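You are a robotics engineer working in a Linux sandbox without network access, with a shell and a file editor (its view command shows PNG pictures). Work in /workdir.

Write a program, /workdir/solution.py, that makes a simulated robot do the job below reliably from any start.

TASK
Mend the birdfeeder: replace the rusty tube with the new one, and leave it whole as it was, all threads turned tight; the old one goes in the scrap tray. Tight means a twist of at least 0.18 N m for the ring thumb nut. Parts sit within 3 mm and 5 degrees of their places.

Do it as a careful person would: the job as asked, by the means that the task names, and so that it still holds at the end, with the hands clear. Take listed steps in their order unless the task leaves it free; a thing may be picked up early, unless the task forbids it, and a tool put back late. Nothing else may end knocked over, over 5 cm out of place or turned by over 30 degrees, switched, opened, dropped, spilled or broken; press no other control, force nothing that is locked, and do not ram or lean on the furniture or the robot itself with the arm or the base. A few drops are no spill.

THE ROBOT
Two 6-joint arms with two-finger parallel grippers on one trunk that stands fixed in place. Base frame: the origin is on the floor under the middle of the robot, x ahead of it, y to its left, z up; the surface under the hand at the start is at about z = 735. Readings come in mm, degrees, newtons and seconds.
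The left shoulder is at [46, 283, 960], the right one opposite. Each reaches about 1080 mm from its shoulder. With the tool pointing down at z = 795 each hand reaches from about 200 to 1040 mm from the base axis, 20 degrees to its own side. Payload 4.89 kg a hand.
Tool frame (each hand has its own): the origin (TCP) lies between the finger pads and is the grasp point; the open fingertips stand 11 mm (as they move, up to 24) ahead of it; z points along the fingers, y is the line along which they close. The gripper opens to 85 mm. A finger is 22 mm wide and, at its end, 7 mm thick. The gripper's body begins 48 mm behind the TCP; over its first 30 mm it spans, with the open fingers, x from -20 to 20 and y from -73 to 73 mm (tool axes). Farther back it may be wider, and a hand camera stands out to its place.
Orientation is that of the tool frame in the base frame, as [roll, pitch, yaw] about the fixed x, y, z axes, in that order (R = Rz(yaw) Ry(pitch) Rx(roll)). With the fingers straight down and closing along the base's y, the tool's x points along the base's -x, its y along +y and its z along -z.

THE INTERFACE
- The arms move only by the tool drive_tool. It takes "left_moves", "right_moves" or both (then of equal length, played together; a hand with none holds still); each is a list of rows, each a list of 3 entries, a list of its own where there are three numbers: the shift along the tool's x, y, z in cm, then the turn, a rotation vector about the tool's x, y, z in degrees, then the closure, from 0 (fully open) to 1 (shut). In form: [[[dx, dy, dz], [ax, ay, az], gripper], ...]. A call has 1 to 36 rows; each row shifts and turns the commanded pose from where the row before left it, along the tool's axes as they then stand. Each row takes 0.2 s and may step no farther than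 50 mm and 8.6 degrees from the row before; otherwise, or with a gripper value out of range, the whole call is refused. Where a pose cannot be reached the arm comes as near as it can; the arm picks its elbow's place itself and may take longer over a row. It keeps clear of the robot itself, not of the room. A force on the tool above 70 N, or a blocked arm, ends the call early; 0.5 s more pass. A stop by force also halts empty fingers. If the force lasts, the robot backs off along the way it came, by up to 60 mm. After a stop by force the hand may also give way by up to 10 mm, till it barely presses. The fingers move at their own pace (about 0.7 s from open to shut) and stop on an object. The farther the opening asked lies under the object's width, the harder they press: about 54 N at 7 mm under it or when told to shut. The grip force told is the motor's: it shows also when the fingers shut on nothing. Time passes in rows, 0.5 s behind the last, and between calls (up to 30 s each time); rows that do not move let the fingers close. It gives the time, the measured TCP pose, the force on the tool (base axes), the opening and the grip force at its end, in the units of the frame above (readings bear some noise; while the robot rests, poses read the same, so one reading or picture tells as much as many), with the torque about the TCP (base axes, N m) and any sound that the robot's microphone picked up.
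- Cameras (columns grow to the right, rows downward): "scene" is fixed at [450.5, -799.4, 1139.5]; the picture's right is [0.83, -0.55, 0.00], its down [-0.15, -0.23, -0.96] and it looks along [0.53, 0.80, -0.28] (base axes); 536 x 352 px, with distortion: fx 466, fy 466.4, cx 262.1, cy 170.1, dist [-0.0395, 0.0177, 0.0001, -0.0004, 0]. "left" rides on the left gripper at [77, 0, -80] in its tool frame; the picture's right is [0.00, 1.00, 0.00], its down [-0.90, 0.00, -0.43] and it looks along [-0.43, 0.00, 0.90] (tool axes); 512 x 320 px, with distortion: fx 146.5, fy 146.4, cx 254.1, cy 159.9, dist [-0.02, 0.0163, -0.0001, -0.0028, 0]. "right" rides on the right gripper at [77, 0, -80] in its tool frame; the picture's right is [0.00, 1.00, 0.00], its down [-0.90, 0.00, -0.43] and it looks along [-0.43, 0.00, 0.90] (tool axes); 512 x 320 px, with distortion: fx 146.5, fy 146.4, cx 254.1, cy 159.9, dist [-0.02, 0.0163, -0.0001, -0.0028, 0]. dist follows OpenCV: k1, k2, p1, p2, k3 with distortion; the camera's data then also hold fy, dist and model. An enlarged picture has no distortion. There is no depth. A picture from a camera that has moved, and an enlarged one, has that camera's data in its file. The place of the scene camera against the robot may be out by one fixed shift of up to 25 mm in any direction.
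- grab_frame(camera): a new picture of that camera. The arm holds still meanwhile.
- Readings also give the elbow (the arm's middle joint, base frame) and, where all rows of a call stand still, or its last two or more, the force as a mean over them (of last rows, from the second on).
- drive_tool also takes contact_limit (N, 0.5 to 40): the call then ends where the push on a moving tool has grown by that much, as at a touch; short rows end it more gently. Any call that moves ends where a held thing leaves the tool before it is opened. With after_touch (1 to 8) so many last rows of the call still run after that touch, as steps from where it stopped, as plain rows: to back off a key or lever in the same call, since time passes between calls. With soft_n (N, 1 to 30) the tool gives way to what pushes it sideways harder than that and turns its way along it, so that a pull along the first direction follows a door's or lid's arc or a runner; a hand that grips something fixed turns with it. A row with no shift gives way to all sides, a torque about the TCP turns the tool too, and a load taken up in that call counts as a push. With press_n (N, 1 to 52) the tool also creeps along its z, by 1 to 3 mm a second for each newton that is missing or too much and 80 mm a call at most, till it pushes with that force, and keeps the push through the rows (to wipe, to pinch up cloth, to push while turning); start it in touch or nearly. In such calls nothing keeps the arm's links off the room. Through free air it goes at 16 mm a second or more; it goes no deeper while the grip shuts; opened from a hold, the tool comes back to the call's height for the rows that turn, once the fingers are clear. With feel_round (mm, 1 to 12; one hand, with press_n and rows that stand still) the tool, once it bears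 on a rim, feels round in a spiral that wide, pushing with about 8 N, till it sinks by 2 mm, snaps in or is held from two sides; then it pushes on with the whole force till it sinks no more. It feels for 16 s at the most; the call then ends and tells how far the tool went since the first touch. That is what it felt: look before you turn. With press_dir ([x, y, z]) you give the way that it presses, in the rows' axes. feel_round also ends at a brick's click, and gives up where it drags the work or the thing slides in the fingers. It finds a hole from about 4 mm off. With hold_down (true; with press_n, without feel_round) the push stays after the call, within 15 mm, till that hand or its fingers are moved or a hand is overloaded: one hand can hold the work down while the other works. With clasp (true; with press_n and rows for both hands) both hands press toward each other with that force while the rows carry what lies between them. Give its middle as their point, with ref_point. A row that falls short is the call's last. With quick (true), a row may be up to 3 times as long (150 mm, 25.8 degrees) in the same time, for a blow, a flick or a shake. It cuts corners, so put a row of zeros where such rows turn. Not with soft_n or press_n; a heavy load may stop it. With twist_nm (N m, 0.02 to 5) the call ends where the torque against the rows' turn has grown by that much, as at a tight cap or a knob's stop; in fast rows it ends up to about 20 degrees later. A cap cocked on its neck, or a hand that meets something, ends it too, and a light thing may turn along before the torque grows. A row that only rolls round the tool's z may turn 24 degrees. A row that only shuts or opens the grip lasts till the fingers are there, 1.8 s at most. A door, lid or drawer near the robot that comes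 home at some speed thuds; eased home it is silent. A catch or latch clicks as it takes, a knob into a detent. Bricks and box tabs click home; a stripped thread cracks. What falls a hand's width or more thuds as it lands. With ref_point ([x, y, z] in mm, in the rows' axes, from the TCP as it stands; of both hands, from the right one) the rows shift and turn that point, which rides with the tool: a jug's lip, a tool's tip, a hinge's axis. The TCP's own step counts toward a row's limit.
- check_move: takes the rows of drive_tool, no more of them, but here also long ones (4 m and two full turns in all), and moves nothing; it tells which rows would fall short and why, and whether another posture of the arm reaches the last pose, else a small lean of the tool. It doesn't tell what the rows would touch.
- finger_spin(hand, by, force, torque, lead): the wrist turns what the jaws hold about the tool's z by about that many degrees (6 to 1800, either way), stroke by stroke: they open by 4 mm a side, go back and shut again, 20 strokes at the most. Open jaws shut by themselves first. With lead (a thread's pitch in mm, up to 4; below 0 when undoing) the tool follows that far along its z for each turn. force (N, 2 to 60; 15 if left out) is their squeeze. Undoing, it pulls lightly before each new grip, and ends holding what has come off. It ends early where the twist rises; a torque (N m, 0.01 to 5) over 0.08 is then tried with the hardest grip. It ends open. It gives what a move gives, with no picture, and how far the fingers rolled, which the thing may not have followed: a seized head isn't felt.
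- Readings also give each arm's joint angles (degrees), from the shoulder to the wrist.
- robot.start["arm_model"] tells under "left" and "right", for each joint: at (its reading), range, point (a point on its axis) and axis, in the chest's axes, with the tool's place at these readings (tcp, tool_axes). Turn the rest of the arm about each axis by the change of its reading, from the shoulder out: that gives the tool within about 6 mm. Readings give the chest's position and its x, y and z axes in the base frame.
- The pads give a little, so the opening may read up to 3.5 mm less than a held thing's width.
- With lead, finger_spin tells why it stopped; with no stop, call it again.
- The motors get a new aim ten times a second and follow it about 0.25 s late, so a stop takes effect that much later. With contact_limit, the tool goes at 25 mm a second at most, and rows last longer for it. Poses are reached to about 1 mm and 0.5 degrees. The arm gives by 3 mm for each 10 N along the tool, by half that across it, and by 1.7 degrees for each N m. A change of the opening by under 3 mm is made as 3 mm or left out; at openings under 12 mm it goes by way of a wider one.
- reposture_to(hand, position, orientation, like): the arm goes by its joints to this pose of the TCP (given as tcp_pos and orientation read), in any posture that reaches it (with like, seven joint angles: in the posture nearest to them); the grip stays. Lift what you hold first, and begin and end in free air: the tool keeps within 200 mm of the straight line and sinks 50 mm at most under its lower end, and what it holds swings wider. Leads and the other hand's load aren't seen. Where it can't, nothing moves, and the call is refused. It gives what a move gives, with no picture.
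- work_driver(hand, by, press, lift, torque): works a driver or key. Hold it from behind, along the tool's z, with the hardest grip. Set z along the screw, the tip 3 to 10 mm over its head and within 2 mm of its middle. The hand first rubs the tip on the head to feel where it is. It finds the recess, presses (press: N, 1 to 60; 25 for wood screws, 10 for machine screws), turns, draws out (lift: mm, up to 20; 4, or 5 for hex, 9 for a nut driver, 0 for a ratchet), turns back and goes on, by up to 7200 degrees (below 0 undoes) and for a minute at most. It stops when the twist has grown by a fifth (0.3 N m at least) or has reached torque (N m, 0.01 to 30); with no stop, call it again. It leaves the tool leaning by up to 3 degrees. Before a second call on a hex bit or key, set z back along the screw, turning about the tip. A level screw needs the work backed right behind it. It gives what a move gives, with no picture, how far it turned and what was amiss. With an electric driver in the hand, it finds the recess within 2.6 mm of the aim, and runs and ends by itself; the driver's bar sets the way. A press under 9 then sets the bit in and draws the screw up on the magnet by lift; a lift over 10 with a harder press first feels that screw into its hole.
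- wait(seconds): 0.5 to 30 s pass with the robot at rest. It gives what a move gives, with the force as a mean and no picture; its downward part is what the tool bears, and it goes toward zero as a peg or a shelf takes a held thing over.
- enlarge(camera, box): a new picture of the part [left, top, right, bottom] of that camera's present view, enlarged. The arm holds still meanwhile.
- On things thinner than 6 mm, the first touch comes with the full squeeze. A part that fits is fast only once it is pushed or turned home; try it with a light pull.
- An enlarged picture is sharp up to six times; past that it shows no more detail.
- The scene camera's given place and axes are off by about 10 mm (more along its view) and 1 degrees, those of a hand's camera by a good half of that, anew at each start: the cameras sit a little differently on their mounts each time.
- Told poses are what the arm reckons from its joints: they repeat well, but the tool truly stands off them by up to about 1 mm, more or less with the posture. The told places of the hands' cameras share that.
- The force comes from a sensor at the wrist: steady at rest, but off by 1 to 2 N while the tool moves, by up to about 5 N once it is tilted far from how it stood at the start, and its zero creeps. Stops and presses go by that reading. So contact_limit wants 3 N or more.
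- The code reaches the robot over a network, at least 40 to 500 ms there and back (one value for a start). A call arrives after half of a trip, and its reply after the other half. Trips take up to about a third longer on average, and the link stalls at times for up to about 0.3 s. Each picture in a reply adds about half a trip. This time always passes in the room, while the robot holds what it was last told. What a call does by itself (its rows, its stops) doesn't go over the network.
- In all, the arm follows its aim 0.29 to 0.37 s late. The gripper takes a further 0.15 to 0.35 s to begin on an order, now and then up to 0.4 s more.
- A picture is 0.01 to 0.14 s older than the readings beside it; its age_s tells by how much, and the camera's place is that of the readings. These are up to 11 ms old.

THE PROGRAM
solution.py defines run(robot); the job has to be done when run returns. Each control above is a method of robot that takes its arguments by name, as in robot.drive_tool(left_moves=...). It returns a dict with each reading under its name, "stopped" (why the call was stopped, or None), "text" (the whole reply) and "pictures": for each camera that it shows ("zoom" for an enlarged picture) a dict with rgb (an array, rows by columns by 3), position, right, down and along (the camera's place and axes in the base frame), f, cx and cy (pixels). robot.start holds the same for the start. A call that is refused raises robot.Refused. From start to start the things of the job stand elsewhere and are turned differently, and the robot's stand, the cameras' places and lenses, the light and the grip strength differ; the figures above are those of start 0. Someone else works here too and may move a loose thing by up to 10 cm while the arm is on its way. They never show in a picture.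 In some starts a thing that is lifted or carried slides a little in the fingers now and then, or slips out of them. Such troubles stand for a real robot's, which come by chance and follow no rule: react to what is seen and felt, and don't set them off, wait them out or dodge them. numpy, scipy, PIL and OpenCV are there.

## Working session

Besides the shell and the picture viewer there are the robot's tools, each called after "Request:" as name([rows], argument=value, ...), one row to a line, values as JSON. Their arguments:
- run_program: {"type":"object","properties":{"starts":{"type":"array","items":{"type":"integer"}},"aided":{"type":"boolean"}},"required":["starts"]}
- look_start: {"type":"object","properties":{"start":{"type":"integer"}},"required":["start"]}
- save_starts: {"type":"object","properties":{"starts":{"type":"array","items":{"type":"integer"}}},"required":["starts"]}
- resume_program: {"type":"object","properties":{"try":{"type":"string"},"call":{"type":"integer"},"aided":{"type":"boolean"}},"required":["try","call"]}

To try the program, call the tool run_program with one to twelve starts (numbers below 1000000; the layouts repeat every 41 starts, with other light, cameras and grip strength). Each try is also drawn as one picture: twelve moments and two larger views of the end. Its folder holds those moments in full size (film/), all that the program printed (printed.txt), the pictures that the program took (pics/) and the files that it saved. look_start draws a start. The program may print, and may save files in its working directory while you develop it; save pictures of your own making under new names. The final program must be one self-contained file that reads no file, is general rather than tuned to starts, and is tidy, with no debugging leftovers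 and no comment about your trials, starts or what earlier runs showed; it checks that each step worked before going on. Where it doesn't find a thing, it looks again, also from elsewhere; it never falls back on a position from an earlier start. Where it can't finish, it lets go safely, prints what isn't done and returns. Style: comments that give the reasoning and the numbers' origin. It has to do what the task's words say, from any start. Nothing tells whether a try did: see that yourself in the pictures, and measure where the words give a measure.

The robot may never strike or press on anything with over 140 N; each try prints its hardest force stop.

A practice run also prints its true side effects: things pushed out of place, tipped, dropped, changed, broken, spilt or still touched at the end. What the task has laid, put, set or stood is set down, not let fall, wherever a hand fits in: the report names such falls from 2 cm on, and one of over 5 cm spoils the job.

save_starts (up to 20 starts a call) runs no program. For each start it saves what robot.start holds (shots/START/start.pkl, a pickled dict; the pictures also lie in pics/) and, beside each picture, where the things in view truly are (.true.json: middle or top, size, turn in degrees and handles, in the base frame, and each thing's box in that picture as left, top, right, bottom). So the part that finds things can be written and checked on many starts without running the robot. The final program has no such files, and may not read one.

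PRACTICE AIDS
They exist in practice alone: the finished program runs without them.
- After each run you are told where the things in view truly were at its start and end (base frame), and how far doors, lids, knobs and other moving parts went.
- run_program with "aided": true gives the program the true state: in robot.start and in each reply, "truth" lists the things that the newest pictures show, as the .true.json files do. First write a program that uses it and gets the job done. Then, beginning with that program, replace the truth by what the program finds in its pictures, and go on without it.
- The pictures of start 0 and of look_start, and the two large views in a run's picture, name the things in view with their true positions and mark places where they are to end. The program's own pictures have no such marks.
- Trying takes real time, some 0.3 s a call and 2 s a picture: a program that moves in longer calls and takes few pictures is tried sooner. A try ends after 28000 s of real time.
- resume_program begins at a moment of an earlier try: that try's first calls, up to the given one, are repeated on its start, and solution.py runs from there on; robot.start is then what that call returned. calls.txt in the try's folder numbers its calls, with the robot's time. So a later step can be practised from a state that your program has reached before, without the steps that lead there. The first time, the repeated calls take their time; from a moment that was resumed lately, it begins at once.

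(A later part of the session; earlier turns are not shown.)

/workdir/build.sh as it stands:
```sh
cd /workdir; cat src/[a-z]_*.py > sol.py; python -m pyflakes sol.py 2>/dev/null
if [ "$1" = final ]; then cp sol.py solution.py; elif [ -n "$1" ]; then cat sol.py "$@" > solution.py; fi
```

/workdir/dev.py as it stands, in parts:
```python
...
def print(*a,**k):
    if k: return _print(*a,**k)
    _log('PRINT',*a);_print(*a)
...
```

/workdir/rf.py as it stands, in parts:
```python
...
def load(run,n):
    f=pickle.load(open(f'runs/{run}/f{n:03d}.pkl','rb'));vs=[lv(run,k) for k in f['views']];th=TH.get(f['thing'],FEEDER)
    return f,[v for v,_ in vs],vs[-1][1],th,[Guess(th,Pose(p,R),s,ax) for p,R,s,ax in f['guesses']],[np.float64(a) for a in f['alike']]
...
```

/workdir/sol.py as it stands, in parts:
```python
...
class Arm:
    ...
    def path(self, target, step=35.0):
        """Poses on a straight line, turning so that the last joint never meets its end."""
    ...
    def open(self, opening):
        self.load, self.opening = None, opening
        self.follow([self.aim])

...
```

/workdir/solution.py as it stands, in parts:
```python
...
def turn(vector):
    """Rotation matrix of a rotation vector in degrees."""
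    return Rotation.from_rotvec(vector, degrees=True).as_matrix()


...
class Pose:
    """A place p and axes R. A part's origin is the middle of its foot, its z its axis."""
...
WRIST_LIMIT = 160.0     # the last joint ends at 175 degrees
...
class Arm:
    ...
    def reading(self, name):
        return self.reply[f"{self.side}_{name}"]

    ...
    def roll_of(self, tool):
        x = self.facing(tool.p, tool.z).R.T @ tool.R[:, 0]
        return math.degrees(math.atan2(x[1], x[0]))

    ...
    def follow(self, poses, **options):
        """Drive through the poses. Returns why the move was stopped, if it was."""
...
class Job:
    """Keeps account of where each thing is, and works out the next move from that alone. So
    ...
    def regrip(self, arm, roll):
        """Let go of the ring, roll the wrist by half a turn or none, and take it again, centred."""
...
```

```bash
cd /workdir && cat src/b_vision.py
```

```text
# --------------------------------------------------------------------------- pictures

# Corners of the stretch of table in front of the robot, between its hands.
FRONT = np.array([on_table((x, y)) for x in (500, 850) for y in (-200, 200)])


def chroma(rgb):
    """Log ratios red/green and blue/green, which shade leaves alone, and brightness."""
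    rgb = rgb.astype(np.float32) + 4  # the offset calms the grain in dark places
    return np.log(rgb[..., 0] / rgb[..., 1]), np.log(rgb[..., 2] / rgb[..., 1]), rgb.mean(-1)


def is_table(red, blue):
    return (abs(red) < 0.08) & (abs(blue) < 0.1)


def table_tint(colour, front):
    """The table's colour as one camera sees it, given a mask of a part that is mostly table.
    All colours are judged against it, which takes out the camera's cast."""
    red, blue, _ = (channel - np.median(channel[front]) for channel in colour)
    table = is_table(red, blue)
    if table[front].mean() < 0.5:
        raise Trouble("the table is not in view")
    return [float(np.median(channel[table])) for channel in colour]


def camera_pose(picture):
    return Pose(picture["position"], np.stack([picture[k] for k in ("right", "down", "along")], 1))


class View:
    """One enlarged (so undistorted) hand-camera picture, sorted into colours."""

    def __init__(self, picture, tint, mount, tool, opening):
        self.rgb = picture["rgb"].astype(np.float32)
        self.told = camera_pose(picture)
        self.f, self.centre = picture["f"], np.array([picture["cx"], picture["cy"]])
        self.remount(mount)
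        # The pads take on the colour of what is near them, so the fingers are cut out.
        corners = hand_corners(opening, opening)
        self.clear = self.cover([tool(box) for box in corners[[0, 1, 2, 3, 6, 7, 8, 9]]]) == 0
        colour = chroma(cv2.GaussianBlur(self.rgb, (0, 0), 0.8))
        self.tint = tint = tint or table_tint(colour, self.clear & (self.cover([FRONT]) > 0))
        red, blue, light = colour[0] - tint[0], colour[1] - tint[1], colour[2] / tint[2]
        self.light = light
        # Typical (red, blue) against the table: green paint (-0.55, -0.3), brass (0.05, -1.1),
        # bead (-0.15, -0.25), rust and tray (0.5, -0.5), steel and fingers (-0.22, -0.05).
        # The limits lie between these; a glint on brass is paler but very bright.
        reddish = (red > 0.15) & (blue < -0.08) & (blue > -0.4 - red)
        dull = (red + light / 4 < 0.6) | (light < 0.35)     # the tray is redder or brighter
        grey = (red < -0.09) & (red > -0.36) & (blue > -0.16)
        self.masks = {
            "table": is_table(red, blue),
            "green": (red < -0.33) & (blue > -0.55),
            "gold": (red > -0.4) & (red < 0.5) & ((blue < -0.55) | (blue < -0.3) & (light > 1.6)),
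            "cream": (abs(red + 0.13) < 0.17) & (abs(blue + 0.35) < 0.2) & (light > 0.7),
            "rust": reddish & dull,
            "orange": reddish & ~dull,
            "silver": grey & (light > 0.75),
        }
        for mask in self.masks.values():
            mask &= self.clear

    def remount(self, mount):
        """Correct the told camera pose by a shift and a turn in the camera's own axes."""
        self.eye = self.told @ Pose(mount[:3], turn(mount[3:]))

    def project(self, points):
        q = (points - self.eye.p) @ self.eye.R
        return q[..., :2] / np.maximum(q[..., 2:], 1.0) * self.f + self.centre

    def scale(self, point):
        """Pixels per mm at a point."""
        return self.f / max((point - self.eye.p) @ self.eye.z, 1.0)

    def cover(self, pieces, shrink=1):
        """Mask of the pixels that the pieces' hulls cover."""
        mask = np.zeros((self.rgb.shape[0] // shrink, self.rgb.shape[1] // shrink), np.uint8)
        for piece in pieces:
            pixels = np.clip((self.project(piece) + 0.5) / shrink - 0.5, -2000, 2000)
            cv2.fillConvexPoly(mask, cv2.convexHull((pixels * 16).astype(np.int32)), 1, shift=4)
        return mask

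    def evidence(self, thing, point):
        """Masks of the thing's colour and of sure background. Grey is neither: it may be a
        finger in front. Gaps in a mesh, between spokes or in the ring count as the thing."""
        own, scale = self.masks[thing.colour], self.scale(point)
        near = grown(own, 8 * scale)
        for colour in thing.sheen:
            own = own | self.masks[colour] & near
        gap = 9 * scale if thing.mesh else 3
        own = ~grown(~grown(own, gap), gap)
        holes, _ = label(binary_fill_holes(own) & ~own)
        small = np.bincount(holes.ravel()) < (2 * thing.radius * scale) ** 2
        own = (own | (holes > 0) & small[holes]) & self.clear
        back = np.any([mask for colour, mask in self.masks.items() if colour != "silver"], 0)
        return own, back & ~own


def grown(mask, size):
    size = int(size) | 1
    return cv2.dilate(mask.astype(np.uint8),
                      cv2.getStructuringElement(cv2.MORPH_ELLIPSE, (size, size))) > 0


def sample(image, pixels, outside=0):
    pixels = pixels.astype(np.float32)
    return cv2.remap(image.astype(np.float32), pixels[..., 0], pixels[..., 1], cv2.INTER_LINEAR,
                     borderMode=cv2.BORDER_CONSTANT, borderValue=outside)


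class Outline:
    """Points on the outline of posed pieces, each paired with the picture's edge near it."""

    def __init__(self, view, pieces, own, back, span, by_shade=False):
        self.view, self.by_shade = view, by_shade
        points = np.concatenate(pieces)
        pixels = view.project(points)
        rows, start = [], 0
        for i, piece in enumerate(pieces):
            first, second, share, normal = self.spread(pixels[start:start + len(piece)])
            first, second, start = first + start, second + start, start + len(piece)
            at = pixels[first] * (1 - share) + pixels[second] * share
            bare = sample(view.cover(pieces[:i] + pieces[i + 1:]), (at + normal)[None])[0] < 0.5
            rows.append([column[bare] for column in (first, second, share, normal, at)])
        first, second, share, normal, at = (np.concatenate(column) for column in zip(*rows))
        offset, found, visible = self.edges(at, normal, own, back, span)
        self.samples, self.visible = len(at), int(visible.sum())
        self.first, self.second, self.share = first[found], second[found], share[found]
        self.normal, self.edge = normal[found], (at + offset[:, None] * normal)[found]

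    @staticmethod
    def spread(pixels, count=90):
        """Evenly spaced places on the hull, each between two points, and outward normals."""
        first = cv2.convexHull(pixels.astype(np.float32), returnPoints=False)[:, 0]
        second = np.roll(first, -1)
        side = pixels[second] - pixels[first]
        length = np.linalg.norm(side, axis=1) + 1e-9
        end = np.cumsum(length)
        way = (np.arange(count) + 0.5) * end[-1] / count
        i = np.searchsorted(end, way)
        normal = np.stack([side[i, 1], -side[i, 0]], 1) / length[i, None]
        normal *= np.sign(((pixels[first[i]] - pixels.mean(0)) * normal).sum())
        return first[i], second[i], (1 - (end[i] - way) / length[i])[:, None], normal

    def edges(self, at, normal, own, back, span):
        """Along each normal find where the thing's colour gives way to background, then the
        steepest change of colour close by, to a fraction of a pixel."""
        steps = np.arange(-span - 5, span + 5.01, 0.5)
        line = at[:, None] + steps[None, :, None] * normal[:, None]
        own, back, rgb = sample(own, line), sample(back, line), sample(self.view.rgb, line)
        each, inner = np.arange(len(at)), steps[10:-10]

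        def mean(values, low, high):
            return np.mean([values[:, 10 + k:len(steps) - 10 + k]
                            for k in range(low, high + 1)], 0)

        beyond = mean(back, 3, 8)
        if self.by_shade:  # before its own colour, a change of light by 10 percent marks the edge
            light = np.log(rgb.mean(-1) + 4)
            change = np.tanh(abs(mean(light, -4, -1) - mean(light, 1, 4)) / 0.1)
            beyond = np.maximum(beyond, mean(own, 3, 8) * change * 0.95)
        step = np.minimum(mean(own, -8, -3), beyond)
        best = np.argmax(step - 0.1 * abs(inner) / span
                         + 0.3 * (mean(own, -4, 0) - mean(own, 0, 4)), 1)
        found = step[each, best] > 0.7
        # A square root evens out bright and shaded faces, so a highlight does not pull.
        near = np.sqrt(rgb[each[:, None], best[:, None] + 10 + np.arange(-6, 7)])
        slope = np.linalg.norm(near[:, 2:] - near[:, :-2], axis=-1)
        peak = np.argmax(slope[:, 1:-1] * np.exp(-(np.arange(-4, 5) / 5) ** 2), 1) + 1
        before, top, after = (slope[each, peak + k] for k in (-1, 0, 1))
        fine = np.clip((before - after) / np.minimum(2 * (before - 2 * top + after), -1e-6), -1, 1)
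        known = own + back
        middle = len(inner) // 2
        visible = (mean(known, -8, -3)[:, middle] > 0.7) & (mean(known, 3, 8)[:, middle] > 0.7)
        return inner[best] + 0.5 * (peak - 5 + fine), found, visible | found

    def misfit(self, pieces):
        """Distance in pixels of each paired point from its edge."""
        points = np.concatenate(pieces)
        points = points[self.first] * (1 - self.share) + points[self.second] * self.share
        return ((self.view.project(points) - self.edge) * self.normal).sum(1)


# --------------------------------------------------------------------------- fitting poses

class Guess:
    """A rough pose and how far it may be out: three shifts and three turns (about the thing's
    middle) along the given axes. A spread of 0 holds that freedom fixed."""

    def __init__(self, thing, pose, spread, axes=np.eye(3)):
        self.thing, self.pose, self.axes = thing, pose, axes
        self.spread = np.diag(np.array(spread, float))[np.nonzero(spread)]
        self.count = len(self.spread)

    def __call__(self, x):
        move = x @ self.spread
        pose = self.pose.turned(turn(self.axes @ move[3:]), self.pose(self.thing.middle))
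        return pose.shifted(self.axes @ move[:3])


def descend(cost, start, size):
    simplex = np.vstack([start, start + size * np.eye(len(start))])
    return minimize(cost, start, method="Nelder-Mead", options=dict(
        initial_simplex=simplex, xatol=0.02, fatol=np.inf, maxfev=50 * len(start)))


def fit_area(views, guesses, alike):
    """Of the guesses, the one (and its setting) whose shape best covers the thing's colour.
    Pixels that known pieces of a like colour account for are worth next to nothing."""
    thing = guesses[0].thing
    worth = []
    for view in views:
        own, back = view.evidence(thing, guesses[0].pose.p)
        gain = own * (1 - 0.97 * grown(view.cover(alike), 7)) - back
        worth.append(cv2.resize(gain, (own.shape[1] // 2, own.shape[0] // 2),
                                interpolation=cv2.INTER_AREA))
    sparse = [piece[::3] for piece in thing.pieces]

    def cost_of(guess):
        def cost(x):
            pose = guess(x)
            pieces = [pose(piece) for piece in sparse]
            gains = [cv2.sumElems(w * view.cover(pieces, 2))[0] for view, w in zip(views, worth)]
            # A picture that speaks against the pose counts less: the thing may be hidden in it.
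            return x @ x - sum(max(gain, gain / 5) for gain in gains)
        return cost

    guesses = sorted(guesses, key=lambda guess: cost_of(guess)(np.zeros(guess.count)))[:8]
    tries = [(descend(cost_of(guess), np.zeros(guess.count), 1), guess) for guess in guesses]
    tries.sort(key=lambda entry: entry[0].fun)
    tries = [(descend(cost_of(guess), found.x, 0.3), guess) for found, guess in tries[:3]]
    found, guess = min(tries, key=lambda entry: entry[0].fun)
    return guess, found.x


def fit_edges(views, guess, x):
    """Refine a setting on the picture's edges. Returns the pose and the share of the visible
    outline that lies on an edge."""
    thing = guess.thing
    masks = [view.evidence(thing, guess.pose.p) for view in views]
    for span in (10, 5, 3):
        outlines = [Outline(view, thing.at(guess(x)), *mask, span, by_shade=thing is ROOF)
                    for view, mask in zip(views, masks)]

        def misfit(x):
            pieces = thing.at(guess(x))
            return np.concatenate([outline.misfit(pieces) for outline in outlines])

        x = least_squares(lambda x: np.append(misfit(x), x), x, loss="soft_l1", f_scale=0.7).x
    # 1.5 px is the blur of a picture; close up, chamfers and glare shift an edge by 0.75 mm.
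    close = max(1.5, 0.75 * views[0].scale(guess(x).p))
    visible = max(sum(outline.visible for outline in outlines),
                  0.3 * sum(outline.samples for outline in outlines))
    return guess(x), (abs(misfit(x)) < close).sum() / visible


def mesh_score(view, pose):
    """A function that tells how well poses near a given one explain the new tube in a view.
    The tube mirrors its surroundings, so its outline is unsure. But its hoops and rim shine
    against the places half a mesh over and under them, and its bands are smooth between
    sharp borders."""
    eye = pose.inverse()(view.eye.p)
    # What shines is the side of a wire toward the camera, 0.6 mm off its middle.
    hoops = lathe(*[(26.5, h) for h in (*HOOPS, 72, 72)])[::3] + 0.6 * unit(eye * (1, 1, 0))
    borders = lathe(*[(27, h) for h in (9, 11, 61, 63, 72, 72)])[::3]
    bands = lathe(*[(27, h) for h in (2, 4.5, 7, 65, 67.5, 70)])[::3]
    points = np.concatenate([hoops, hoops + 3 * Z, hoops - 3 * Z])
    scale = view.scale(pose.p)
    light = cv2.GaussianBlur(np.log(view.light), (0, 0), 0.4 * scale)
    # Grain changes the light by a few percent a mm, a wire by far more than 15.
    rough = np.tanh(np.hypot(*np.gradient(light)) * scale / 0.15)
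    light, rough = (np.where(view.clear, image, np.nan) for image in (light, rough))
    # Hoops on the far side are half hidden; on the near side they only shine when seen from
    # 17 degrees or more above. The bands count as far as they face the camera.
    steep = np.clip((unit(view.eye.p - pose(hoops))[:, 2] - 0.3) / 0.05, -1, 1)
    shine = 1 + (hoops[:, :2] @ eye[:2] > 0) * steep
    front = np.clip((unit(bands * (1, 1, 0)) * unit(eye - bands)).sum(1) - 0.3, 0, 1)

    def score(poses):
        def values(image, points):
            return sample(image, view.project(np.array([pose(points) for pose in poses])), np.nan)

        on, over, under = np.split(values(light, points), 3, 1)
        lines = np.nan_to_num(np.tanh((on - (over + under) / 2) / 0.2)) @ shine / shine.sum()
        ends = np.nan_to_num(values(rough, borders) - values(rough, bands)) @ front
        return 1.3 * lines + ends / (front.sum() + 10)  # each gives about half of a full match

    return score


def fit_mesh(views, guess, x, scatter):
    """Refine a setting of the new tube. Returns the pose and the match, as fit_edges does."""
    scores = [mesh_score(view, guess(x)) for view in views]

    def match(settings):
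        poses = [guess(setting) for setting in settings]
        return np.mean([score(poses) for score in scores], 0)

    # The hoops repeat, so there are many near misses: scatter first, then climb from the best.
    starts = x + np.random.default_rng(0).normal(0, scatter, (400 * guess.count, guess.count))
    matches = np.concatenate([match(batch) for batch in np.split(starts, guess.count)])
    found = min((descend(lambda s: 0.003 * s @ s - match([s])[0], starts[i], 0.1)
                 for i in np.argsort(-matches)[:6]), key=lambda result: result.fun)
    return guess(found.x), match([found.x])[0]


def fit(views, guesses, alike):
    """The best pose near any of the guesses, and how well it matches. The area finds a thing
    from farther off; straight from the first guess, neighbours do not mislead."""
    guess, x = fit_area(views, guesses, alike)
    first, start = guesses[0], np.zeros(guesses[0].count)
    if guess.thing is NEW_TUBE:
        fits = fit_mesh(views, guess, x, 0.3), fit_mesh(views, first, start, 0.8)
    else:
        fits = fit_edges(views, guess, x), fit_edges(views, first, start)
    return max(fits, key=lambda found: found[1])


def better(simple, other):
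    """Of two fits, the simple one unless the other matches clearly better."""
    return other if other[1] > simple[1] + 0.05 else simple


# The table as a grid of 4 mm cells, wider than either arm can reach.
CELL = 4.0
GRID = np.stack(np.meshgrid(np.arange(250, 1200, CELL), np.arange(-750, 800, CELL), [TABLE],
                            indexing="ij"), -1)[:, :, 0]


def sightings(view, thing, alike, ground):
    """Places where the thing may be, best first: a patch of its colour with ground (table, or
    the given mask) on two opposite sides. That rules out the pictures on the leaflet."""
    pixels = view.project(GRID + thing.middle)
    own = sample(view.masks[thing.colour] & ~grown(view.cover(alike), 5), pixels)
    patch = int(1.4 * thing.radius / CELL) | 1
    own = cv2.blur(own, (patch, patch))
    floor = cv2.blur(sample(view.masks["table"] | ground, pixels), (3, 3))
    flanked = 0
    for direction in CIRCLE[:48:6]:
        shift = np.rint((thing.size + 10) / CELL * np.array([math.cos(direction),
                                                             math.sin(direction)])).astype(int)
        flanked = np.maximum(flanked, np.minimum(np.roll(floor, shift, (0, 1)),
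                                                 np.roll(floor, -shift, (0, 1))))
    score, places = own * flanked, []
    while score.max() > 0.2 and len(places) < 3:
        places.append(GRID[np.unravel_index(score.argmax(), score.shape)])
        score[np.linalg.norm(GRID - places[-1], axis=-1) < 2 * thing.size + 10] = 0
    return places


def shifted_guesses(thing, pose, spread):
    """The thing as it stood or lay, but shifted on its floor and perhaps turned on it."""
    has_heading = thing in (NUT, TRAY) or 20 < pose.tilt < 160
    headings = (0, 60, 120) if thing is NUT and spread > 8 else (0,)
    return [Guess(thing, pose.turned(turn(heading * Z), pose(thing.middle)),
                  (spread, spread, 0, 0, 0, 2 * spread * has_heading)) for heading in headings]


def loose_guess(thing, pose):
    """The thing near a pose, free in every way that shows."""
    shift = thing.size / 6
    return Guess(thing, pose, (shift, shift, shift, 12, 12, 25 * (thing is NUT)), pose.R)


def hole_contrast(view, thing, pose):
    """How clearly (0 to 1) the rim of the hole shows at the end that faces the camera. A quarter
    of it may be hidden; a change of colour by 0.5 (in logs) is a fair edge."""
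    radius, *ends = thing.bore
    end = ends[int(pose.inverse()(view.eye.p)[2] > thing.middle[2])]
    inside, outside = sample(np.log(view.rgb + 4), view.project(
        pose(lathe((radius - 1.5, end), (radius + 1.5, end))).reshape(2, -1, 3)))
    change = np.percentile(np.linalg.norm(outside - inside, axis=1), 25)
    return change / (change + 0.5)


def fit_fallen(views, thing, floor, span, alike):
    """Fit a thing that may lie in any way, with its middle within a span (to the sides, and
    upward) of a point. Random poses find its area. From above, a flat part has the same outline
    either way up, and a bead in any way, so those are tried too, and the hole decides."""
    random, fits = np.random.default_rng(0), []
    for _ in range(5):
        middles = floor + span * random.uniform((-1, -1, 0), 1, (1500, 3))
        ways = Rotation.from_quat(random.normal(size=(1500, 4))).as_matrix()
        guess, x = fit_area(views, [loose_guess(thing, Pose(middle - way @ thing.middle, way))
                                    for middle, way in zip(middles, ways)], alike)
        fits += [fit(views, [loose_guess(thing, end)], alike)
                 for end in thing.ends(guess(x))[:1 if thing.reversible else 2]]
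    if thing is BEAD:
        upright = Pose(max(fits, key=lambda found: found[1])[0](BEAD.middle) - BEAD.middle)
        fits.append(fit(views, [Guess(BEAD, upright, (2, 2, 2, 0, 0, 0))], alike))
    return max(fits, key=lambda found: found[1] + 0.5 * np.mean(
        [hole_contrast(view, thing, found[0]) if thing.bore else 0 for view in views]))


def fit_propped(views, dish):
    """Fit a roof that has tipped off the rod and stands in the dish, against the collar. The
    dish's wall stops its edge 56 mm from the rod; the collar's top edge then sets its tilt."""
    tilt = math.degrees(math.atan2(ROOF.seat - DISH_FLOOR, 56 - COLLAR.radius))
    pose = Pose((56, 0, DISH_FLOOR), turn(tilt * Y)) @ Pose(-ROOF.radius * X)
    poses = [dish @ Pose(0 * Z, turn(heading * Z)) @ pose for heading in range(0, 360, 10)]
    return max((fit_edges(views, Guess(ROOF, pose, (2, 4, 2, 4, 2, 0), pose.R), np.zeros(5))
                for pose in poses), key=lambda found: found[1])
```

```bash
cd /workdir && cp solution.py final_v4.py && cat > gauge.py <<'EOF'
_screw0=Job.screw_on
def _gauge(self,arm):
    ok=_screw0(self,arm)
    if ok:
        self.regrip(arm,-180*(arm.roll_of(arm.aim)>WRIST_LIMIT-15))
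        m0=arm.reading('moment')[2];j0=arm.reading('joint angles')[6];out=[]
        for k in range(12):
            arm.follow([arm.aim@Pose(0*Z,turn(0.5*Z))])
            out.append((round(j0-arm.reading('joint angles')[6],1),round(arm.reading('moment')[2],2)))
        print('GAUGE Mz at grip',m0,'(deg turned, Mz):',out)
    return ok
Job.screw_on=_gauge
EOF
sh build.sh dev.py gauge.py
```

```text
(no output)
```

Request:
run_program(starts=[191,5412,3003], aided=true)

```text
start 191: the program ran to its end; ended at 593 s after 416 calls; force stops 0; side effects: none; picture: runs/047_start191/film.png
truly, at the start (base frame, mm): new tube middle [812.0, 223.0, 771.0], turned 29.0 degrees; feeder roof middle [850.0, 0.0, 844.0], turned -90.0 degrees; spacer bead middle [850.0, 0.0, 866.0], turned -90.0 degrees; ring thumb nut middle [850.0, 0.0, 893.0], turned -90.0 degrees; rusty tube middle [850.0, 0.0, 782.0], turned -90.0 degrees; scrap top [875.0, -290.0, 739.0], turned -90.0 degrees; scrap tray middle [875.0, -290.0, 752.0], turned -90.0 degrees; birdfeeder dish middle [850.0, 0.0, 809.0], turned -90.0 degrees
truly, at the end (base frame, mm): new tube middle [850.0, 0.0, 782.0], turned 18.0 degrees; feeder roof middle [849.0, -1.0, 844.0], turned -102.0 degrees; spacer bead middle [850.0, -1.0, 866.0], turned -104.0 degrees; ring thumb nut middle [850.0, -1.0, 893.0], turned -134.0 degrees; rusty tube middle [874.0, -290.0, 775.0], turned -110.0 degrees; scrap top [875.0, -290.0, 739.0], turned -90.0 degrees
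GAUGE Mz at grip -0.08 (deg turned, Mz): [(0.4, 0.12), (0.7, 0.17), (1.2, 0.26), (1.4, 0.17), (2.0, 0.24), (2.5, 0.34), (3.0, 0.35), (3.6, 0.32), (4.1, 0.32), (4.6, 0.3), (5.1, 0.3), (5.5, 0.29)]
Done: the feeder is whole with its new tube, and the rusty one is in the tray.

start 5412: the program ran to its end; ended at 633 s after 416 calls; force stops 0; side effects: none; picture: runs/047_start5412/film.png
truly, at the start (base frame, mm): new tube middle [919.0, 167.0, 771.0], turned -68.0 degrees; feeder roof middle [850.0, 0.0, 844.0], turned -90.0 degrees; spacer bead middle [850.0, 0.0, 866.0], turned -90.0 degrees; ring thumb nut middle [850.0, 0.0, 893.0], turned -90.0 degrees; rusty tube middle [850.0, 0.0, 782.0], turned -90.0 degrees; scrap top [875.0, -290.0, 739.0], turned -90.0 degrees
truly, at the end (base frame, mm): new tube middle [850.0, -1.0, 782.0], turned -76.0 degrees; feeder roof middle [850.0, 0.0, 844.0], turned -102.0 degrees; spacer bead middle [850.0, -1.0, 866.0], turned -103.0 degrees; ring thumb nut middle [850.0, -1.0, 893.0], turned -133.0 degrees; rusty tube middle [876.0, -290.0, 775.0], turned -110.0 degrees; scrap top [875.0, -290.0, 739.0], turned -90.0 degrees
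GAUGE Mz at grip -0.18 (deg turned, Mz): [(0.1, -0.07), (0.4, 0.1), (0.7, 0.12), (1.3, 0.26), (1.9, 0.21), (2.1, 0.12), (2.6, 0.33), (3.2, 0.21), (3.6, 0.32), (4.2, 0.28), (4.7, 0.33), (5.1, 0.3)]
Done: the feeder is whole with its new tube, and the rusty one is in the tray.

start 3003: the program ran to its end; ended at 658 s after 429 calls; force stops 0; side effects: none; picture: runs/047_start3003/film.png
truly, at the start (base frame, mm): new tube middle [730.0, 125.0, 771.0], turned 136.0 degrees; feeder roof middle [800.0, -50.0, 844.0], turned -90.0 degrees; spacer bead middle [800.0, -50.0, 866.0], turned -90.0 degrees; ring thumb nut middle [800.0, -50.0, 893.0], turned -90.0 degrees; rusty tube middle [800.0, -50.0, 782.0], turned -90.0 degrees; scrap top [825.0, -340.0, 739.0], turned -90.0 degrees; scrap tray middle [825.0, -340.0, 752.0], turned -90.0 degrees
truly, at the end (base frame, mm): new tube middle [800.0, -50.0, 782.0], turned 125.0 degrees; feeder roof middle [800.0, -50.0, 844.0], turned -91.0 degrees; spacer bead middle [800.0, -50.0, 866.0], turned -93.0 degrees; ring thumb nut middle [800.0, -50.0, 893.0], turned -96.0 degrees; rusty tube middle [825.0, -341.0, 775.0], turned -109.0 degrees; scrap top [825.0, -340.0, 739.0], turned -90.0 degrees
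GAUGE Mz at grip -0.03 (deg turned, Mz): [(-0.3, 0.1), (-0.5, 0.19), (-1.0, 0.29), (-1.6, 0.29), (-2.1, 0.33), (-2.5, 0.33), (-3.0, 0.37), (-3.5, 0.36), (-3.9, 0.38), (-4.3, 0.39), (-4.7, 0.43), (-5.2, 0.42)]
Done: the feeder is whole with its new tube, and the rusty one is in the tray.
```

```bash
cd /workdir && sh build.sh final && cmp solution.py final_v4.py && echo clean && ls runs | grep -E "start(7011|7019|7038|7104|7210|7316|7422|7528|7634|7740|7846|7952)$" | wc -l; python -c "print([n%41 for n in (7011,7019,7038,7104,7210,7316,7422,7528,7634,7740,7846,7952)])"
```

```text
clean
0
[0, 8, 27, 11, 35, 18, 1, 25, 8, 32, 15, 39]
```

Request:
run_program(starts=[7011,7019,7038,7104,7210,7316,7422,7528,7634,7740,7846,7952])

```text
start 7011: the program ran to its end; ended at 1173 s after 695 calls; force stops 0; side effects: nf spacer on the floor; picture: runs/048_start7011/film.png
truly, at the start (base frame, mm): new tube middle [919.0, 167.0, 771.0], turned -68.0 degrees; feeder roof middle [850.0, 0.0, 844.0], turned -90.0 degrees; spacer bead middle [850.0, 0.0, 866.0], turned -90.0 degrees; ring thumb nut middle [850.0, 0.0, 893.0], turned -90.0 degrees; rusty tube middle [850.0, 0.0, 782.0], turned -90.0 degrees; scrap top [875.0, -290.0, 739.0], turned -90.0 degrees; scrap tray middle [875.0, -290.0, 752.0], turned -90.0 degrees
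truly, at the end (base frame, mm): new tube middle [849.0, 0.0, 782.0], turned -79.0 degrees; brass collar middle [849.0, 0.0, 820.0], turned -115.0 degrees; feeder roof middle [683.0, -102.0, 750.0], turned -89.0 degrees; ring thumb nut middle [695.0, 41.0, 755.0], turned 160.0 degrees; rusty tube middle [875.0, -291.0, 775.0], turned -110.0 degrees; scrap top [875.0, -290.0, 739.0], turned -90.0 degrees
Trying again: the brass collar slipped from the fingers.
Trying again: the spacer bead does not go on the rod.
Trying again: the spacer bead does not go on the rod.
Trying again: the spacer bead is not seen on its seat.
Stopped: the spacer bead is nowhere to be seen. Not done: put on the roof, put on the spacer bead, put on the ring thumb nut, tighten the nut.

start 7019: the program ran to its end; ended at 613 s after 406 calls; force stops 0; side effects: none; picture: runs/048_start7019/film.png
truly, at the start (base frame, mm): new tube middle [870.0, 153.0, 771.0], turned -167.0 degrees; feeder roof middle [850.0, 0.0, 844.0], turned -90.0 degrees; spacer bead middle [850.0, 0.0, 866.0], turned -90.0 degrees; ring thumb nut middle [850.0, 0.0, 893.0], turned -90.0 degrees; rusty tube middle [850.0, 0.0, 782.0], turned -90.0 degrees; scrap top [875.0, -290.0, 739.0], turned -90.0 degrees
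truly, at the end (base frame, mm): new tube middle [851.0, 1.0, 782.0], turned -179.0 degrees; feeder roof middle [851.0, 0.0, 844.0], turned -102.0 degrees; spacer bead middle [851.0, 1.0, 866.0], turned -104.0 degrees; ring thumb nut middle [851.0, 1.0, 893.0], turned -133.0 degrees; rusty tube middle [874.0, -289.0, 775.0], turned -110.0 degrees; scrap top [875.0, -290.0, 739.0], turned -90.0 degrees
Done: the feeder is whole with its new tube, and the rusty one is in the tray.

start 7038: the program ran to its end; ended at 786 s after 441 calls; force stops 0; side effects: none; picture: runs/048_start7038/film.png
truly, at the start (base frame, mm): new tube middle [812.0, 223.0, 771.0], turned 29.0 degrees; feeder roof middle [850.0, 0.0, 844.0], turned -90.0 degrees; spacer bead middle [850.0, 0.0, 866.0], turned -90.0 degrees; ring thumb nut middle [850.0, 0.0, 893.0], turned -90.0 degrees; rusty tube middle [850.0, 0.0, 782.0], turned -90.0 degrees; scrap top [875.0, -290.0, 739.0], turned -90.0 degrees
truly, at the end (base frame, mm): new tube middle [850.0, 2.0, 782.0], turned 10.0 degrees; feeder roof middle [849.0, 1.0, 844.0], turned -90.0 degrees; spacer bead middle [850.0, 1.0, 866.0], turned -94.0 degrees; ring thumb nut middle [850.0, 1.0, 893.0], turned -131.0 degrees; rusty tube middle [874.0, -290.0, 775.0], turned -110.0 degrees; scrap top [875.0, -290.0, 739.0], turned -90.0 degrees
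Trying again: the ring thumb nut does not go on the rod.
Done: the feeder is whole with its new tube, and the rusty one is in the tray.

start 7104: the program ran to its end; ended at 701 s after 424 calls; force stops 0; side effects: none; picture: runs/048_start7104/film.png
truly, at the start (base frame, mm): new tube middle [581.0, 294.0, 771.0], turned -166.0 degrees; feeder roof middle [700.0, 150.0, 844.0], turned -90.0 degrees; spacer bead middle [700.0, 150.0, 866.0], turned -90.0 degrees; ring thumb nut middle [700.0, 150.0, 893.0], turned -90.0 degrees; rusty tube middle [700.0, 150.0, 782.0], turned -90.0 degrees; scrap top [725.0, -140.0, 739.0], turned -90.0 degrees; scrap tray middle [725.0, -140.0, 752.0], turned -90.0 degrees; birdfeeder dish middle [700.0, 150.0, 809.0], turned -90.0 degrees
truly, at the end (base frame, mm): new tube middle [700.0, 150.0, 782.0], turned -177.0 degrees; feeder roof middle [700.0, 149.0, 844.0], turned -173.0 degrees; spacer bead middle [700.0, 149.0, 866.0], turned -82.0 degrees; ring thumb nut middle [700.0, 150.0, 893.0], turned -119.0 degrees; rusty tube middle [724.0, -139.0, 775.0], turned -111.0 degrees; scrap top [725.0, -140.0, 739.0], turned -90.0 degrees
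Trying again: the roof slipped from the fingers.
Done: the feeder is whole with its new tube, and the rusty one is in the tray.

start 7210: the program ran to its end; ended at 626 s after 396 calls; force stops 0; side effects: none; picture: runs/048_start7210/film.png
truly, at the start (base frame, mm): new tube middle [835.0, 322.0, 771.0], turned -1.0 degrees; feeder roof middle [750.0, 150.0, 844.0], turned -90.0 degrees; spacer bead middle [750.0, 150.0, 866.0], turned -90.0 degrees; ring thumb nut middle [750.0, 150.0, 893.0], turned -90.0 degrees; rusty tube middle [750.0, 150.0, 782.0], turned -90.0 degrees; scrap top [775.0, -140.0, 739.0], turned -90.0 degrees
truly, at the end (base frame, mm): new tube middle [750.0, 150.0, 782.0], turned -12.0 degrees; feeder roof middle [750.0, 149.0, 844.0], turned -90.0 degrees; spacer bead middle [749.0, 149.0, 866.0], turned -91.0 degrees; ring thumb nut middle [750.0, 150.0, 893.0], turned -119.0 degrees; rusty tube middle [774.0, -140.0, 775.0], turned -101.0 degrees; scrap top [775.0, -140.0, 739.0], turned -90.0 degrees
Done: the feeder is whole with its new tube, and the rusty one is in the tray.

start 7316: the program ran to its end; ended at 702 s after 440 calls; force stops 0; side effects: none; picture: runs/048_start7316/film.png
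truly, at the start (base frame, mm): new tube middle [667.0, 108.0, 771.0], turned -67.0 degrees; brass collar middle [750.0, -50.0, 820.0], turned -90.0 degrees; feeder roof middle [750.0, -50.0, 844.0], turned -90.0 degrees; spacer bead middle [750.0, -50.0, 866.0], turned -90.0 degrees; ring thumb nut middle [750.0, -50.0, 893.0], turned -90.0 degrees; rusty tube middle [750.0, -50.0, 782.0], turned -90.0 degrees; scrap top [775.0, -340.0, 739.0], turned -90.0 degrees; scrap tray middle [775.0, -340.0, 752.0], turned -90.0 degrees
truly, at the end (base frame, mm): new tube middle [749.0, -50.0, 782.0], turned -77.0 degrees; brass collar middle [749.0, -50.0, 820.0], turned -100.0 degrees; feeder roof middle [750.0, -50.0, 844.0], turned -82.0 degrees; spacer bead middle [750.0, -50.0, 866.0], turned -88.0 degrees; ring thumb nut middle [750.0, -50.0, 893.0], turned -140.0 degrees; rusty tube middle [776.0, -340.0, 775.0], turned -106.0 degrees; scrap top [775.0, -340.0, 739.0], turned -90.0 degrees
Trying again: the roof slipped from the fingers.
Done: the feeder is whole with its new tube, and the rusty one is in the tray.

start 7422: the program ran to its end; ended at 696 s after 394 calls; force stops 0; side effects: none; picture: runs/048_start7422/film.png
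truly, at the start (base frame, mm): new tube middle [822.0, 311.0, 771.0], turned 136.0 degrees; feeder roof middle [850.0, 100.0, 844.0], turned -90.0 degrees; spacer bead middle [850.0, 100.0, 866.0], turned -90.0 degrees; ring thumb nut middle [850.0, 100.0, 893.0], turned -90.0 degrees; rusty tube middle [850.0, 100.0, 782.0], turned -90.0 degrees; scrap top [875.0, -190.0, 739.0], turned -90.0 degrees; scrap tray middle [875.0, -190.0, 752.0], turned -90.0 degrees
truly, at the end (base frame, mm): new tube middle [850.0, 99.0, 782.0], turned 126.0 degrees; feeder roof middle [850.0, 99.0, 844.0], turned -90.0 degrees; spacer bead middle [850.0, 99.0, 866.0], turned -84.0 degrees; ring thumb nut middle [850.0, 100.0, 893.0], turned -120.0 degrees; rusty tube middle [875.0, -190.0, 775.0], turned -110.0 degrees; scrap top [875.0, -190.0, 739.0], turned -90.0 degrees
Done: the feeder is whole with its new tube, and the rusty one is in the tray.

start 7528: the program ran to its end; ended at 633 s after 408 calls; force stops 0; side effects: none; picture: runs/048_start7528/film.png
truly, at the start (base frame, mm): new tube middle [609.0, 81.0, 771.0], turned 7.0 degrees; feeder roof middle [800.0, 0.0, 844.0], turned -90.0 degrees; spacer bead middle [800.0, 0.0, 866.0], turned -90.0 degrees; ring thumb nut middle [800.0, 0.0, 893.0], turned -90.0 degrees; rusty tube middle [800.0, 0.0, 782.0], turned -90.0 degrees; scrap top [825.0, -290.0, 739.0], turned -90.0 degrees; scrap tray middle [825.0, -290.0, 752.0], turned -90.0 degrees
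truly, at the end (base frame, mm): new tube middle [800.0, 0.0, 782.0], turned -4.0 degrees; feeder roof middle [800.0, -1.0, 844.0], turned -101.0 degrees; spacer bead middle [800.0, -1.0, 866.0], turned -102.0 degrees; ring thumb nut middle [800.0, 0.0, 893.0], turned -130.0 degrees; rusty tube middle [825.0, -291.0, 775.0], turned -109.0 degrees; scrap top [825.0, -290.0, 739.0], turned -90.0 degrees
Done: the feeder is whole with its new tube, and the rusty one is in the tray.

start 7634: the program ran to its end; ended at 607 s after 397 calls; force stops 0; side effects: none; picture: runs/048_start7634/film.png
truly, at the start (base frame, mm): new tube middle [870.0, 153.0, 771.0], turned -167.0 degrees; feeder roof middle [850.0, 0.0, 844.0], turned -90.0 degrees; spacer bead middle [850.0, 0.0, 866.0], turned -90.0 degrees; ring thumb nut middle [850.0, 0.0, 893.0], turned -90.0 degrees; rusty tube middle [850.0, 0.0, 782.0], turned -90.0 degrees; scrap top [875.0, -290.0, 739.0], turned -90.0 degrees; scrap tray middle [875.0, -290.0, 752.0], turned -90.0 degrees
truly, at the end (base frame, mm): new tube middle [850.0, -1.0, 782.0], turned -175.0 degrees; feeder roof middle [850.0, 0.0, 844.0], turned -101.0 degrees; spacer bead middle [850.0, -1.0, 866.0], turned -102.0 degrees; ring thumb nut middle [850.0, 0.0, 893.0], turned -130.0 degrees; rusty tube middle [874.0, -291.0, 775.0], turned -110.0 degrees; scrap top [875.0, -290.0, 739.0], turned -90.0 degrees
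Done: the feeder is whole with its new tube, and the rusty one is in the tray.

start 7740: the program ran to its end; ended at 743 s after 399 calls; force stops 0; side effects: none; picture: runs/048_start7740/film.png
truly, at the start (base frame, mm): new tube middle [867.0, 340.0, 771.0], turned -120.0 degrees; feeder roof middle [800.0, 150.0, 844.0], turned -90.0 degrees; spacer bead middle [800.0, 150.0, 866.0], turned -90.0 degrees; ring thumb nut middle [800.0, 150.0, 893.0], turned -90.0 degrees; rusty tube middle [800.0, 150.0, 782.0], turned -90.0 degrees; scrap top [825.0, -140.0, 739.0], turned -90.0 degrees
truly, at the end (base frame, mm): new tube middle [800.0, 150.0, 782.0], turned -135.0 degrees; feeder roof middle [800.0, 150.0, 844.0], turned -93.0 degrees; spacer bead middle [800.0, 150.0, 866.0], turned -91.0 degrees; ring thumb nut middle [800.0, 150.0, 893.0], turned -118.0 degrees; rusty tube middle [823.0, -140.0, 775.0], turned -100.0 degrees; scrap top [825.0, -140.0, 739.0], turned -90.0 degrees
Trying again: the new tube slipped from the fingers.
Done: the feeder is whole with its new tube, and the rusty one is in the tray.

start 7846: the program ran to its end; ended at 718 s after 403 calls; force stops 0; side effects: none; picture: runs/048_start7846/film.png
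truly, at the start (base frame, mm): new tube middle [645.0, 168.0, 771.0], turned -14.0 degrees; feeder roof middle [750.0, 0.0, 844.0], turned -90.0 degrees; spacer bead middle [750.0, 0.0, 866.0], turned -90.0 degrees; ring thumb nut middle [750.0, 0.0, 893.0], turned -90.0 degrees; rusty tube middle [750.0, 0.0, 782.0], turned -90.0 degrees; scrap top [775.0, -290.0, 739.0], turned -90.0 degrees
truly, at the end (base frame, mm): new tube middle [750.0, 0.0, 782.0], turned -25.0 degrees; feeder roof middle [750.0, 0.0, 844.0], turned -110.0 degrees; spacer bead middle [750.0, 0.0, 866.0], turned -111.0 degrees; ring thumb nut middle [750.0, 0.0, 893.0], turned -129.0 degrees; rusty tube middle [775.0, -290.0, 775.0], turned -110.0 degrees; scrap top [775.0, -290.0, 739.0], turned -90.0 degrees
Done: the feeder is whole with its new tube, and the rusty one is in the tray.

start 7952: the program ran to its end; ended at 625 s after 428 calls; force stops 0; side effects: none; picture: runs/048_start7952/film.png
truly, at the start (base frame, mm): new tube middle [593.0, 315.0, 771.0], turned -65.0 degrees; feeder roof middle [700.0, 100.0, 844.0], turned -90.0 degrees; spacer bead middle [700.0, 100.0, 866.0], turned -90.0 degrees; ring thumb nut middle [700.0, 100.0, 893.0], turned -90.0 degrees; rusty tube middle [700.0, 100.0, 782.0], turned -90.0 degrees; scrap top [725.0, -190.0, 739.0], turned -90.0 degrees; scrap tray middle [725.0, -190.0, 752.0], turned -90.0 degrees
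truly, at the end (base frame, mm): new tube middle [700.0, 99.0, 782.0], turned -85.0 degrees; feeder roof middle [700.0, 99.0, 844.0], turned -91.0 degrees; spacer bead middle [700.0, 100.0, 866.0], turned -89.0 degrees; ring thumb nut middle [700.0, 100.0, 893.0], turned -130.0 degrees; rusty tube middle [726.0, -189.0, 775.0], turned -110.0 degrees; scrap top [725.0, -190.0, 739.0], turned -90.0 degrees
Trying again: the nut is not seen on the rod.
Done: the feeder is whole with its new tube, and the rusty one is in the tray.
```

View /workdir/runs/048_start7011/film.png

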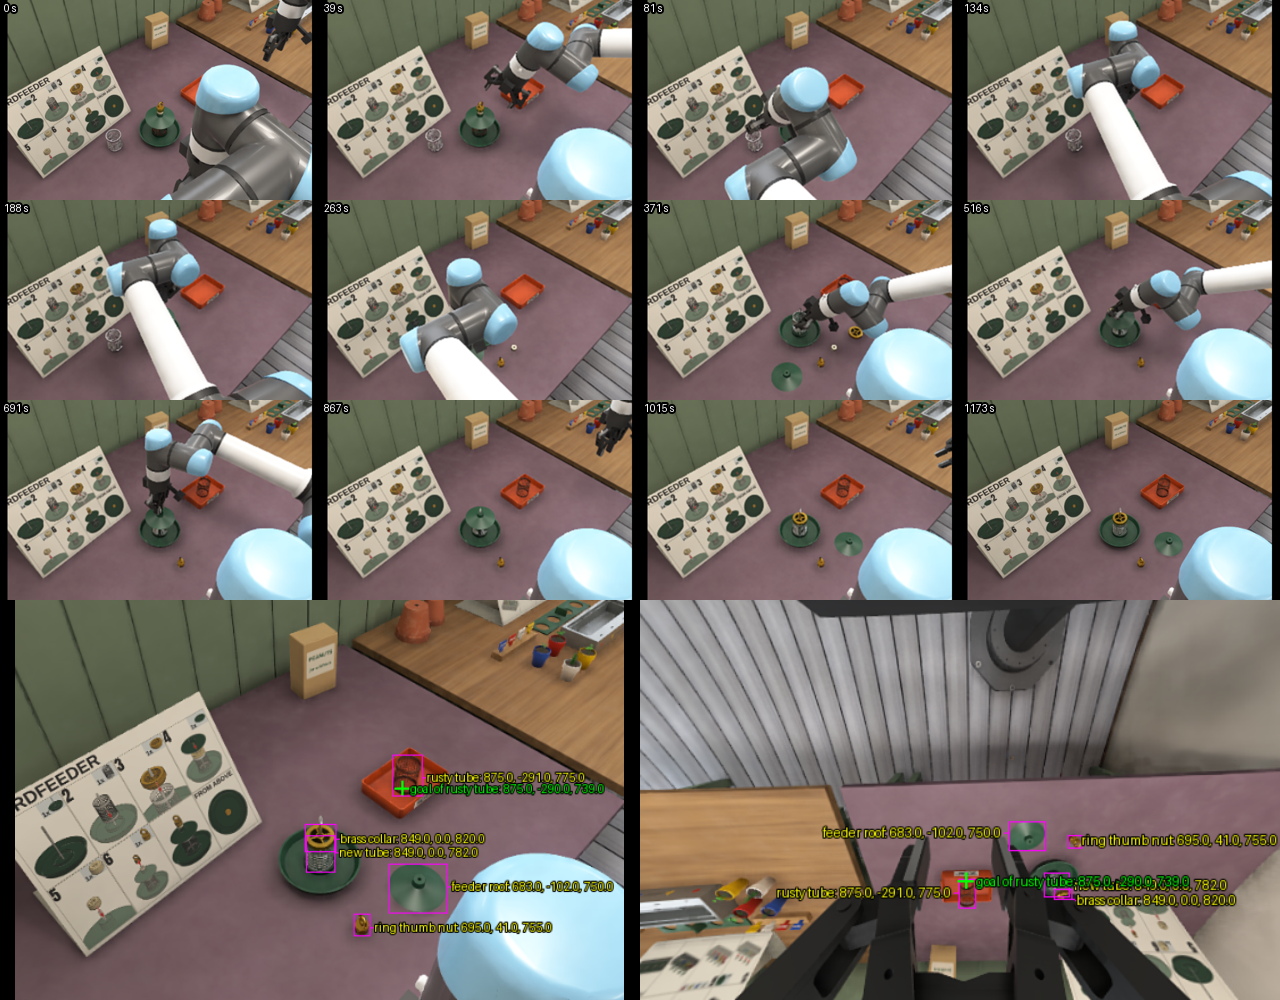

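```bash
cd /workdir && ls runs/048_start7011 runs/048_start7011/pics | head -30; ls runs/048_start7011/pics | wc -l; sed -n 300,312p runs/048_start7011/calls.txt | cut -c1-260; cat runs/048_start7011/printed.txt
```

```text
runs/048_start7011:
calls.txt
film
film.png
pics
printed.txt
solution.py

runs/048_start7011/pics:
000_left.json
000_left.png
000_right.json
000_right.png
000_scene.json
000_scene.png
002_zoom.json
002_zoom.png
004_zoom.json
004_zoom.png
007_zoom.json
007_zoom.png
009_zoom.json
009_zoom.png
013_zoom.json
013_zoom.png
016_zoom.json
016_zoom.png
018_zoom.json
018_zoom.png
021_zoom.json
494
300 445.2 s drive_tool
301 447.0 s drive_tool
302 447.1 s enlarge
303 447.2 s enlarge
304 448.6 s drive_tool
305 449.5 s drive_tool
306 450.4 s drive_tool
307 450.5 s enlarge
308 450.7 s enlarge
309 451.9 s drive_tool
310 452.9 s drive_tool
311 453.8 s drive_tool
312 455.6 s drive_tool
Trying again: the brass collar slipped from the fingers.
Trying again: the spacer bead does not go on the rod.
Trying again: the spacer bead does not go on the rod.
Trying again: the spacer bead is not seen on its seat.
Stopped: the spacer bead is nowhere to be seen. Not done: put on the roof, put on the spacer bead, put on the ring thumb nut, tighten the nut.
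```

```bash
cd /workdir && python - <<'EOF'
import json,glob,re,os
t={int(l.split()[0]):float(l.split()[1]) for l in open('runs/048_start7011/calls.txt') if l[0].isdigit()}
for f in sorted(glob.glob('runs/048_start7011/pics/*_zoom.json')):
    n=int(os.path.basename(f)[:3])
    if 520<t.get(n,0)<790:
        j=json.load(open(f)); print(n,t[n],[round(x) for x in j['position']],round(j['f']),end=' | ')
EOF
echo; cat mos.py
```

```text
343 521.0 [776, -27, 999] 316 | 344 522.3 [776, -27, 1000] 787 | 348 530.7 [786, -25, 987] 292 | 349 532.0 [786, -25, 987] 672 | 358 542.8 [776, -27, 999] 312 | 359 545.8 [776, -27, 999] 673 | 361 550.3 [750, -37, 923] 219 | 362 550.4 [750, -37, 923] 660 | 364 555.6 [753, -34, 913] 207 | 365 557.5 [753, -34, 913] 609 | 372 564.4 [776, -27, 999] 314 | 373 567.4 [776, -27, 999] 601 | 375 569.2 [751, -36, 922] 216 | 376 569.4 [751, -36, 923] 654 | 379 572.6 [754, -35, 912] 205 | 380 572.7 [754, -35, 912] 602 | 389 583.0 [612, -76, 856] 594 | 394 586.7 [600, -80, 848] 880 | 398 589.0 [633, -64, 1125] 306 | 400 591.1 [543, 145, 1088] 862 | 402 598.0 [435, -135, 1072] 869 | 405 599.2 [674, -278, 1083] 862 | 407 600.4 [779, -56, 1125] 869 | 409 601.6 [624, 7, 1145] 878 | 411 601.9 [631, -58, 996] 870 | 413 604.1 [631, -58, 861] 840 | 416 613.9 [630, -58, 841] 846 | 420 622.1 [773, -22, 1000] 316 | 421 623.7 [773, -22, 1000] 787 | 425 627.8 [784, -18, 985] 289 | 426 629.3 [784, -18, 985] 672 | 434 643.6 [774, -21, 1000] 314 | 435 643.7 [773, -21, 1000] 693 | 437 648.9 [779, -19, 988] 296 | 438 650.8 [779, -19, 988] 714 | 442 653.5 [784, -18, 984] 287 | 443 654.5 [784, -18, 984] 653 | 450 663.0 [773, -21, 999] 314 | 451 664.3 [773, -21, 999] 683 | 453 666.2 [776, -20, 990] 301 | 454 666.2 [776, -20, 990] 725 | 456 667.7 [779, -19, 986] 292 | 457 668.6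 [779, -19, 986] 693 | 465 693.5 [642, -72, 918] 683 | 470 697.2 [595, -93, 854] 870 | 474 698.9 [631, -71, 1124] 306 | 476 703.1 [533, 135, 1084] 869 | 478 710.3 [434, -138, 1072] 869 | 480 711.6 [671, -286, 1084] 862 | 483 713.1 [778, -64, 1124] 863 | 485 714.6 [625, 7, 1146] 878 | 487 714.9 [631, -65, 995] 865 | 489 718.6 [631, -64, 861] 840 | 493 730.8 [631, -65, 841] 846 | 497 736.9 [773, -22, 999] 314 | 498 736.9 [773, -22, 999] 787 | 502 743.1 [780, -21, 989] 296 | 503 752.0 [781, -21, 988] 672 | 507 758.3 [783, -20, 978] 282 | 508 758.4 [783, -20, 978] 627 | 516 776.4 [774, -21, 1000] 314 | 517 779.3 [774, -21, 1000] 627 | 519 782.4 [752, -27, 977] 296 | 520 782.5 [752, -27, 977] 772 | 522 787.0 [766, -24, 968] 272 | 
import sys,cv2,numpy as np
# usage: mos.py out cols scale rot files...
out,cols,sc,rot=sys.argv[1],int(sys.argv[2]),float(sys.argv[3]),int(sys.argv[4])
fs=sys.argv[5:]
ims=[]
for f in fs:
    im=cv2.imread(f)
    if im is None: continue
    if rot: im=im[::-1,::-1]
    im=cv2.resize(im,None,fx=sc,fy=sc,interpolation=cv2.INTER_CUBIC)
    cv2.putText(im,'/'.join(f.split('/')[-1:])[:-4],(3,14),0,0.5,(0,255,255),1)
    ims.append(im)
H=max(i.shape[0] for i in ims);W=max(i.shape[1] for i in ims)
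rows=(len(ims)+cols-1)//cols
M=np.zeros((rows*H,cols*W,3),np.uint8)
for k,i in enumerate(ims):
    M[k//cols*H:k//cols*H+i.shape[0],k%cols*W:k%cols*W+i.shape[1]]=i
cv2.imwrite(out,M);print(M.shape,[i.shape for i in ims][:3])
```

```bash
cd /workdir && P=runs/048_start7011/pics; python mos.py v/b7011.png 4 0.55 1 $(for n in 344 349 359 362 365 373 376 380 389 416 421 426 435 438 443 451 457 465 493 498 503 508 517 520; do echo $P/${n}_zoom.png; done)
```

```text
(1056, 1128, 3) [(176, 282, 3), (176, 282, 3), (176, 282, 3)]
```

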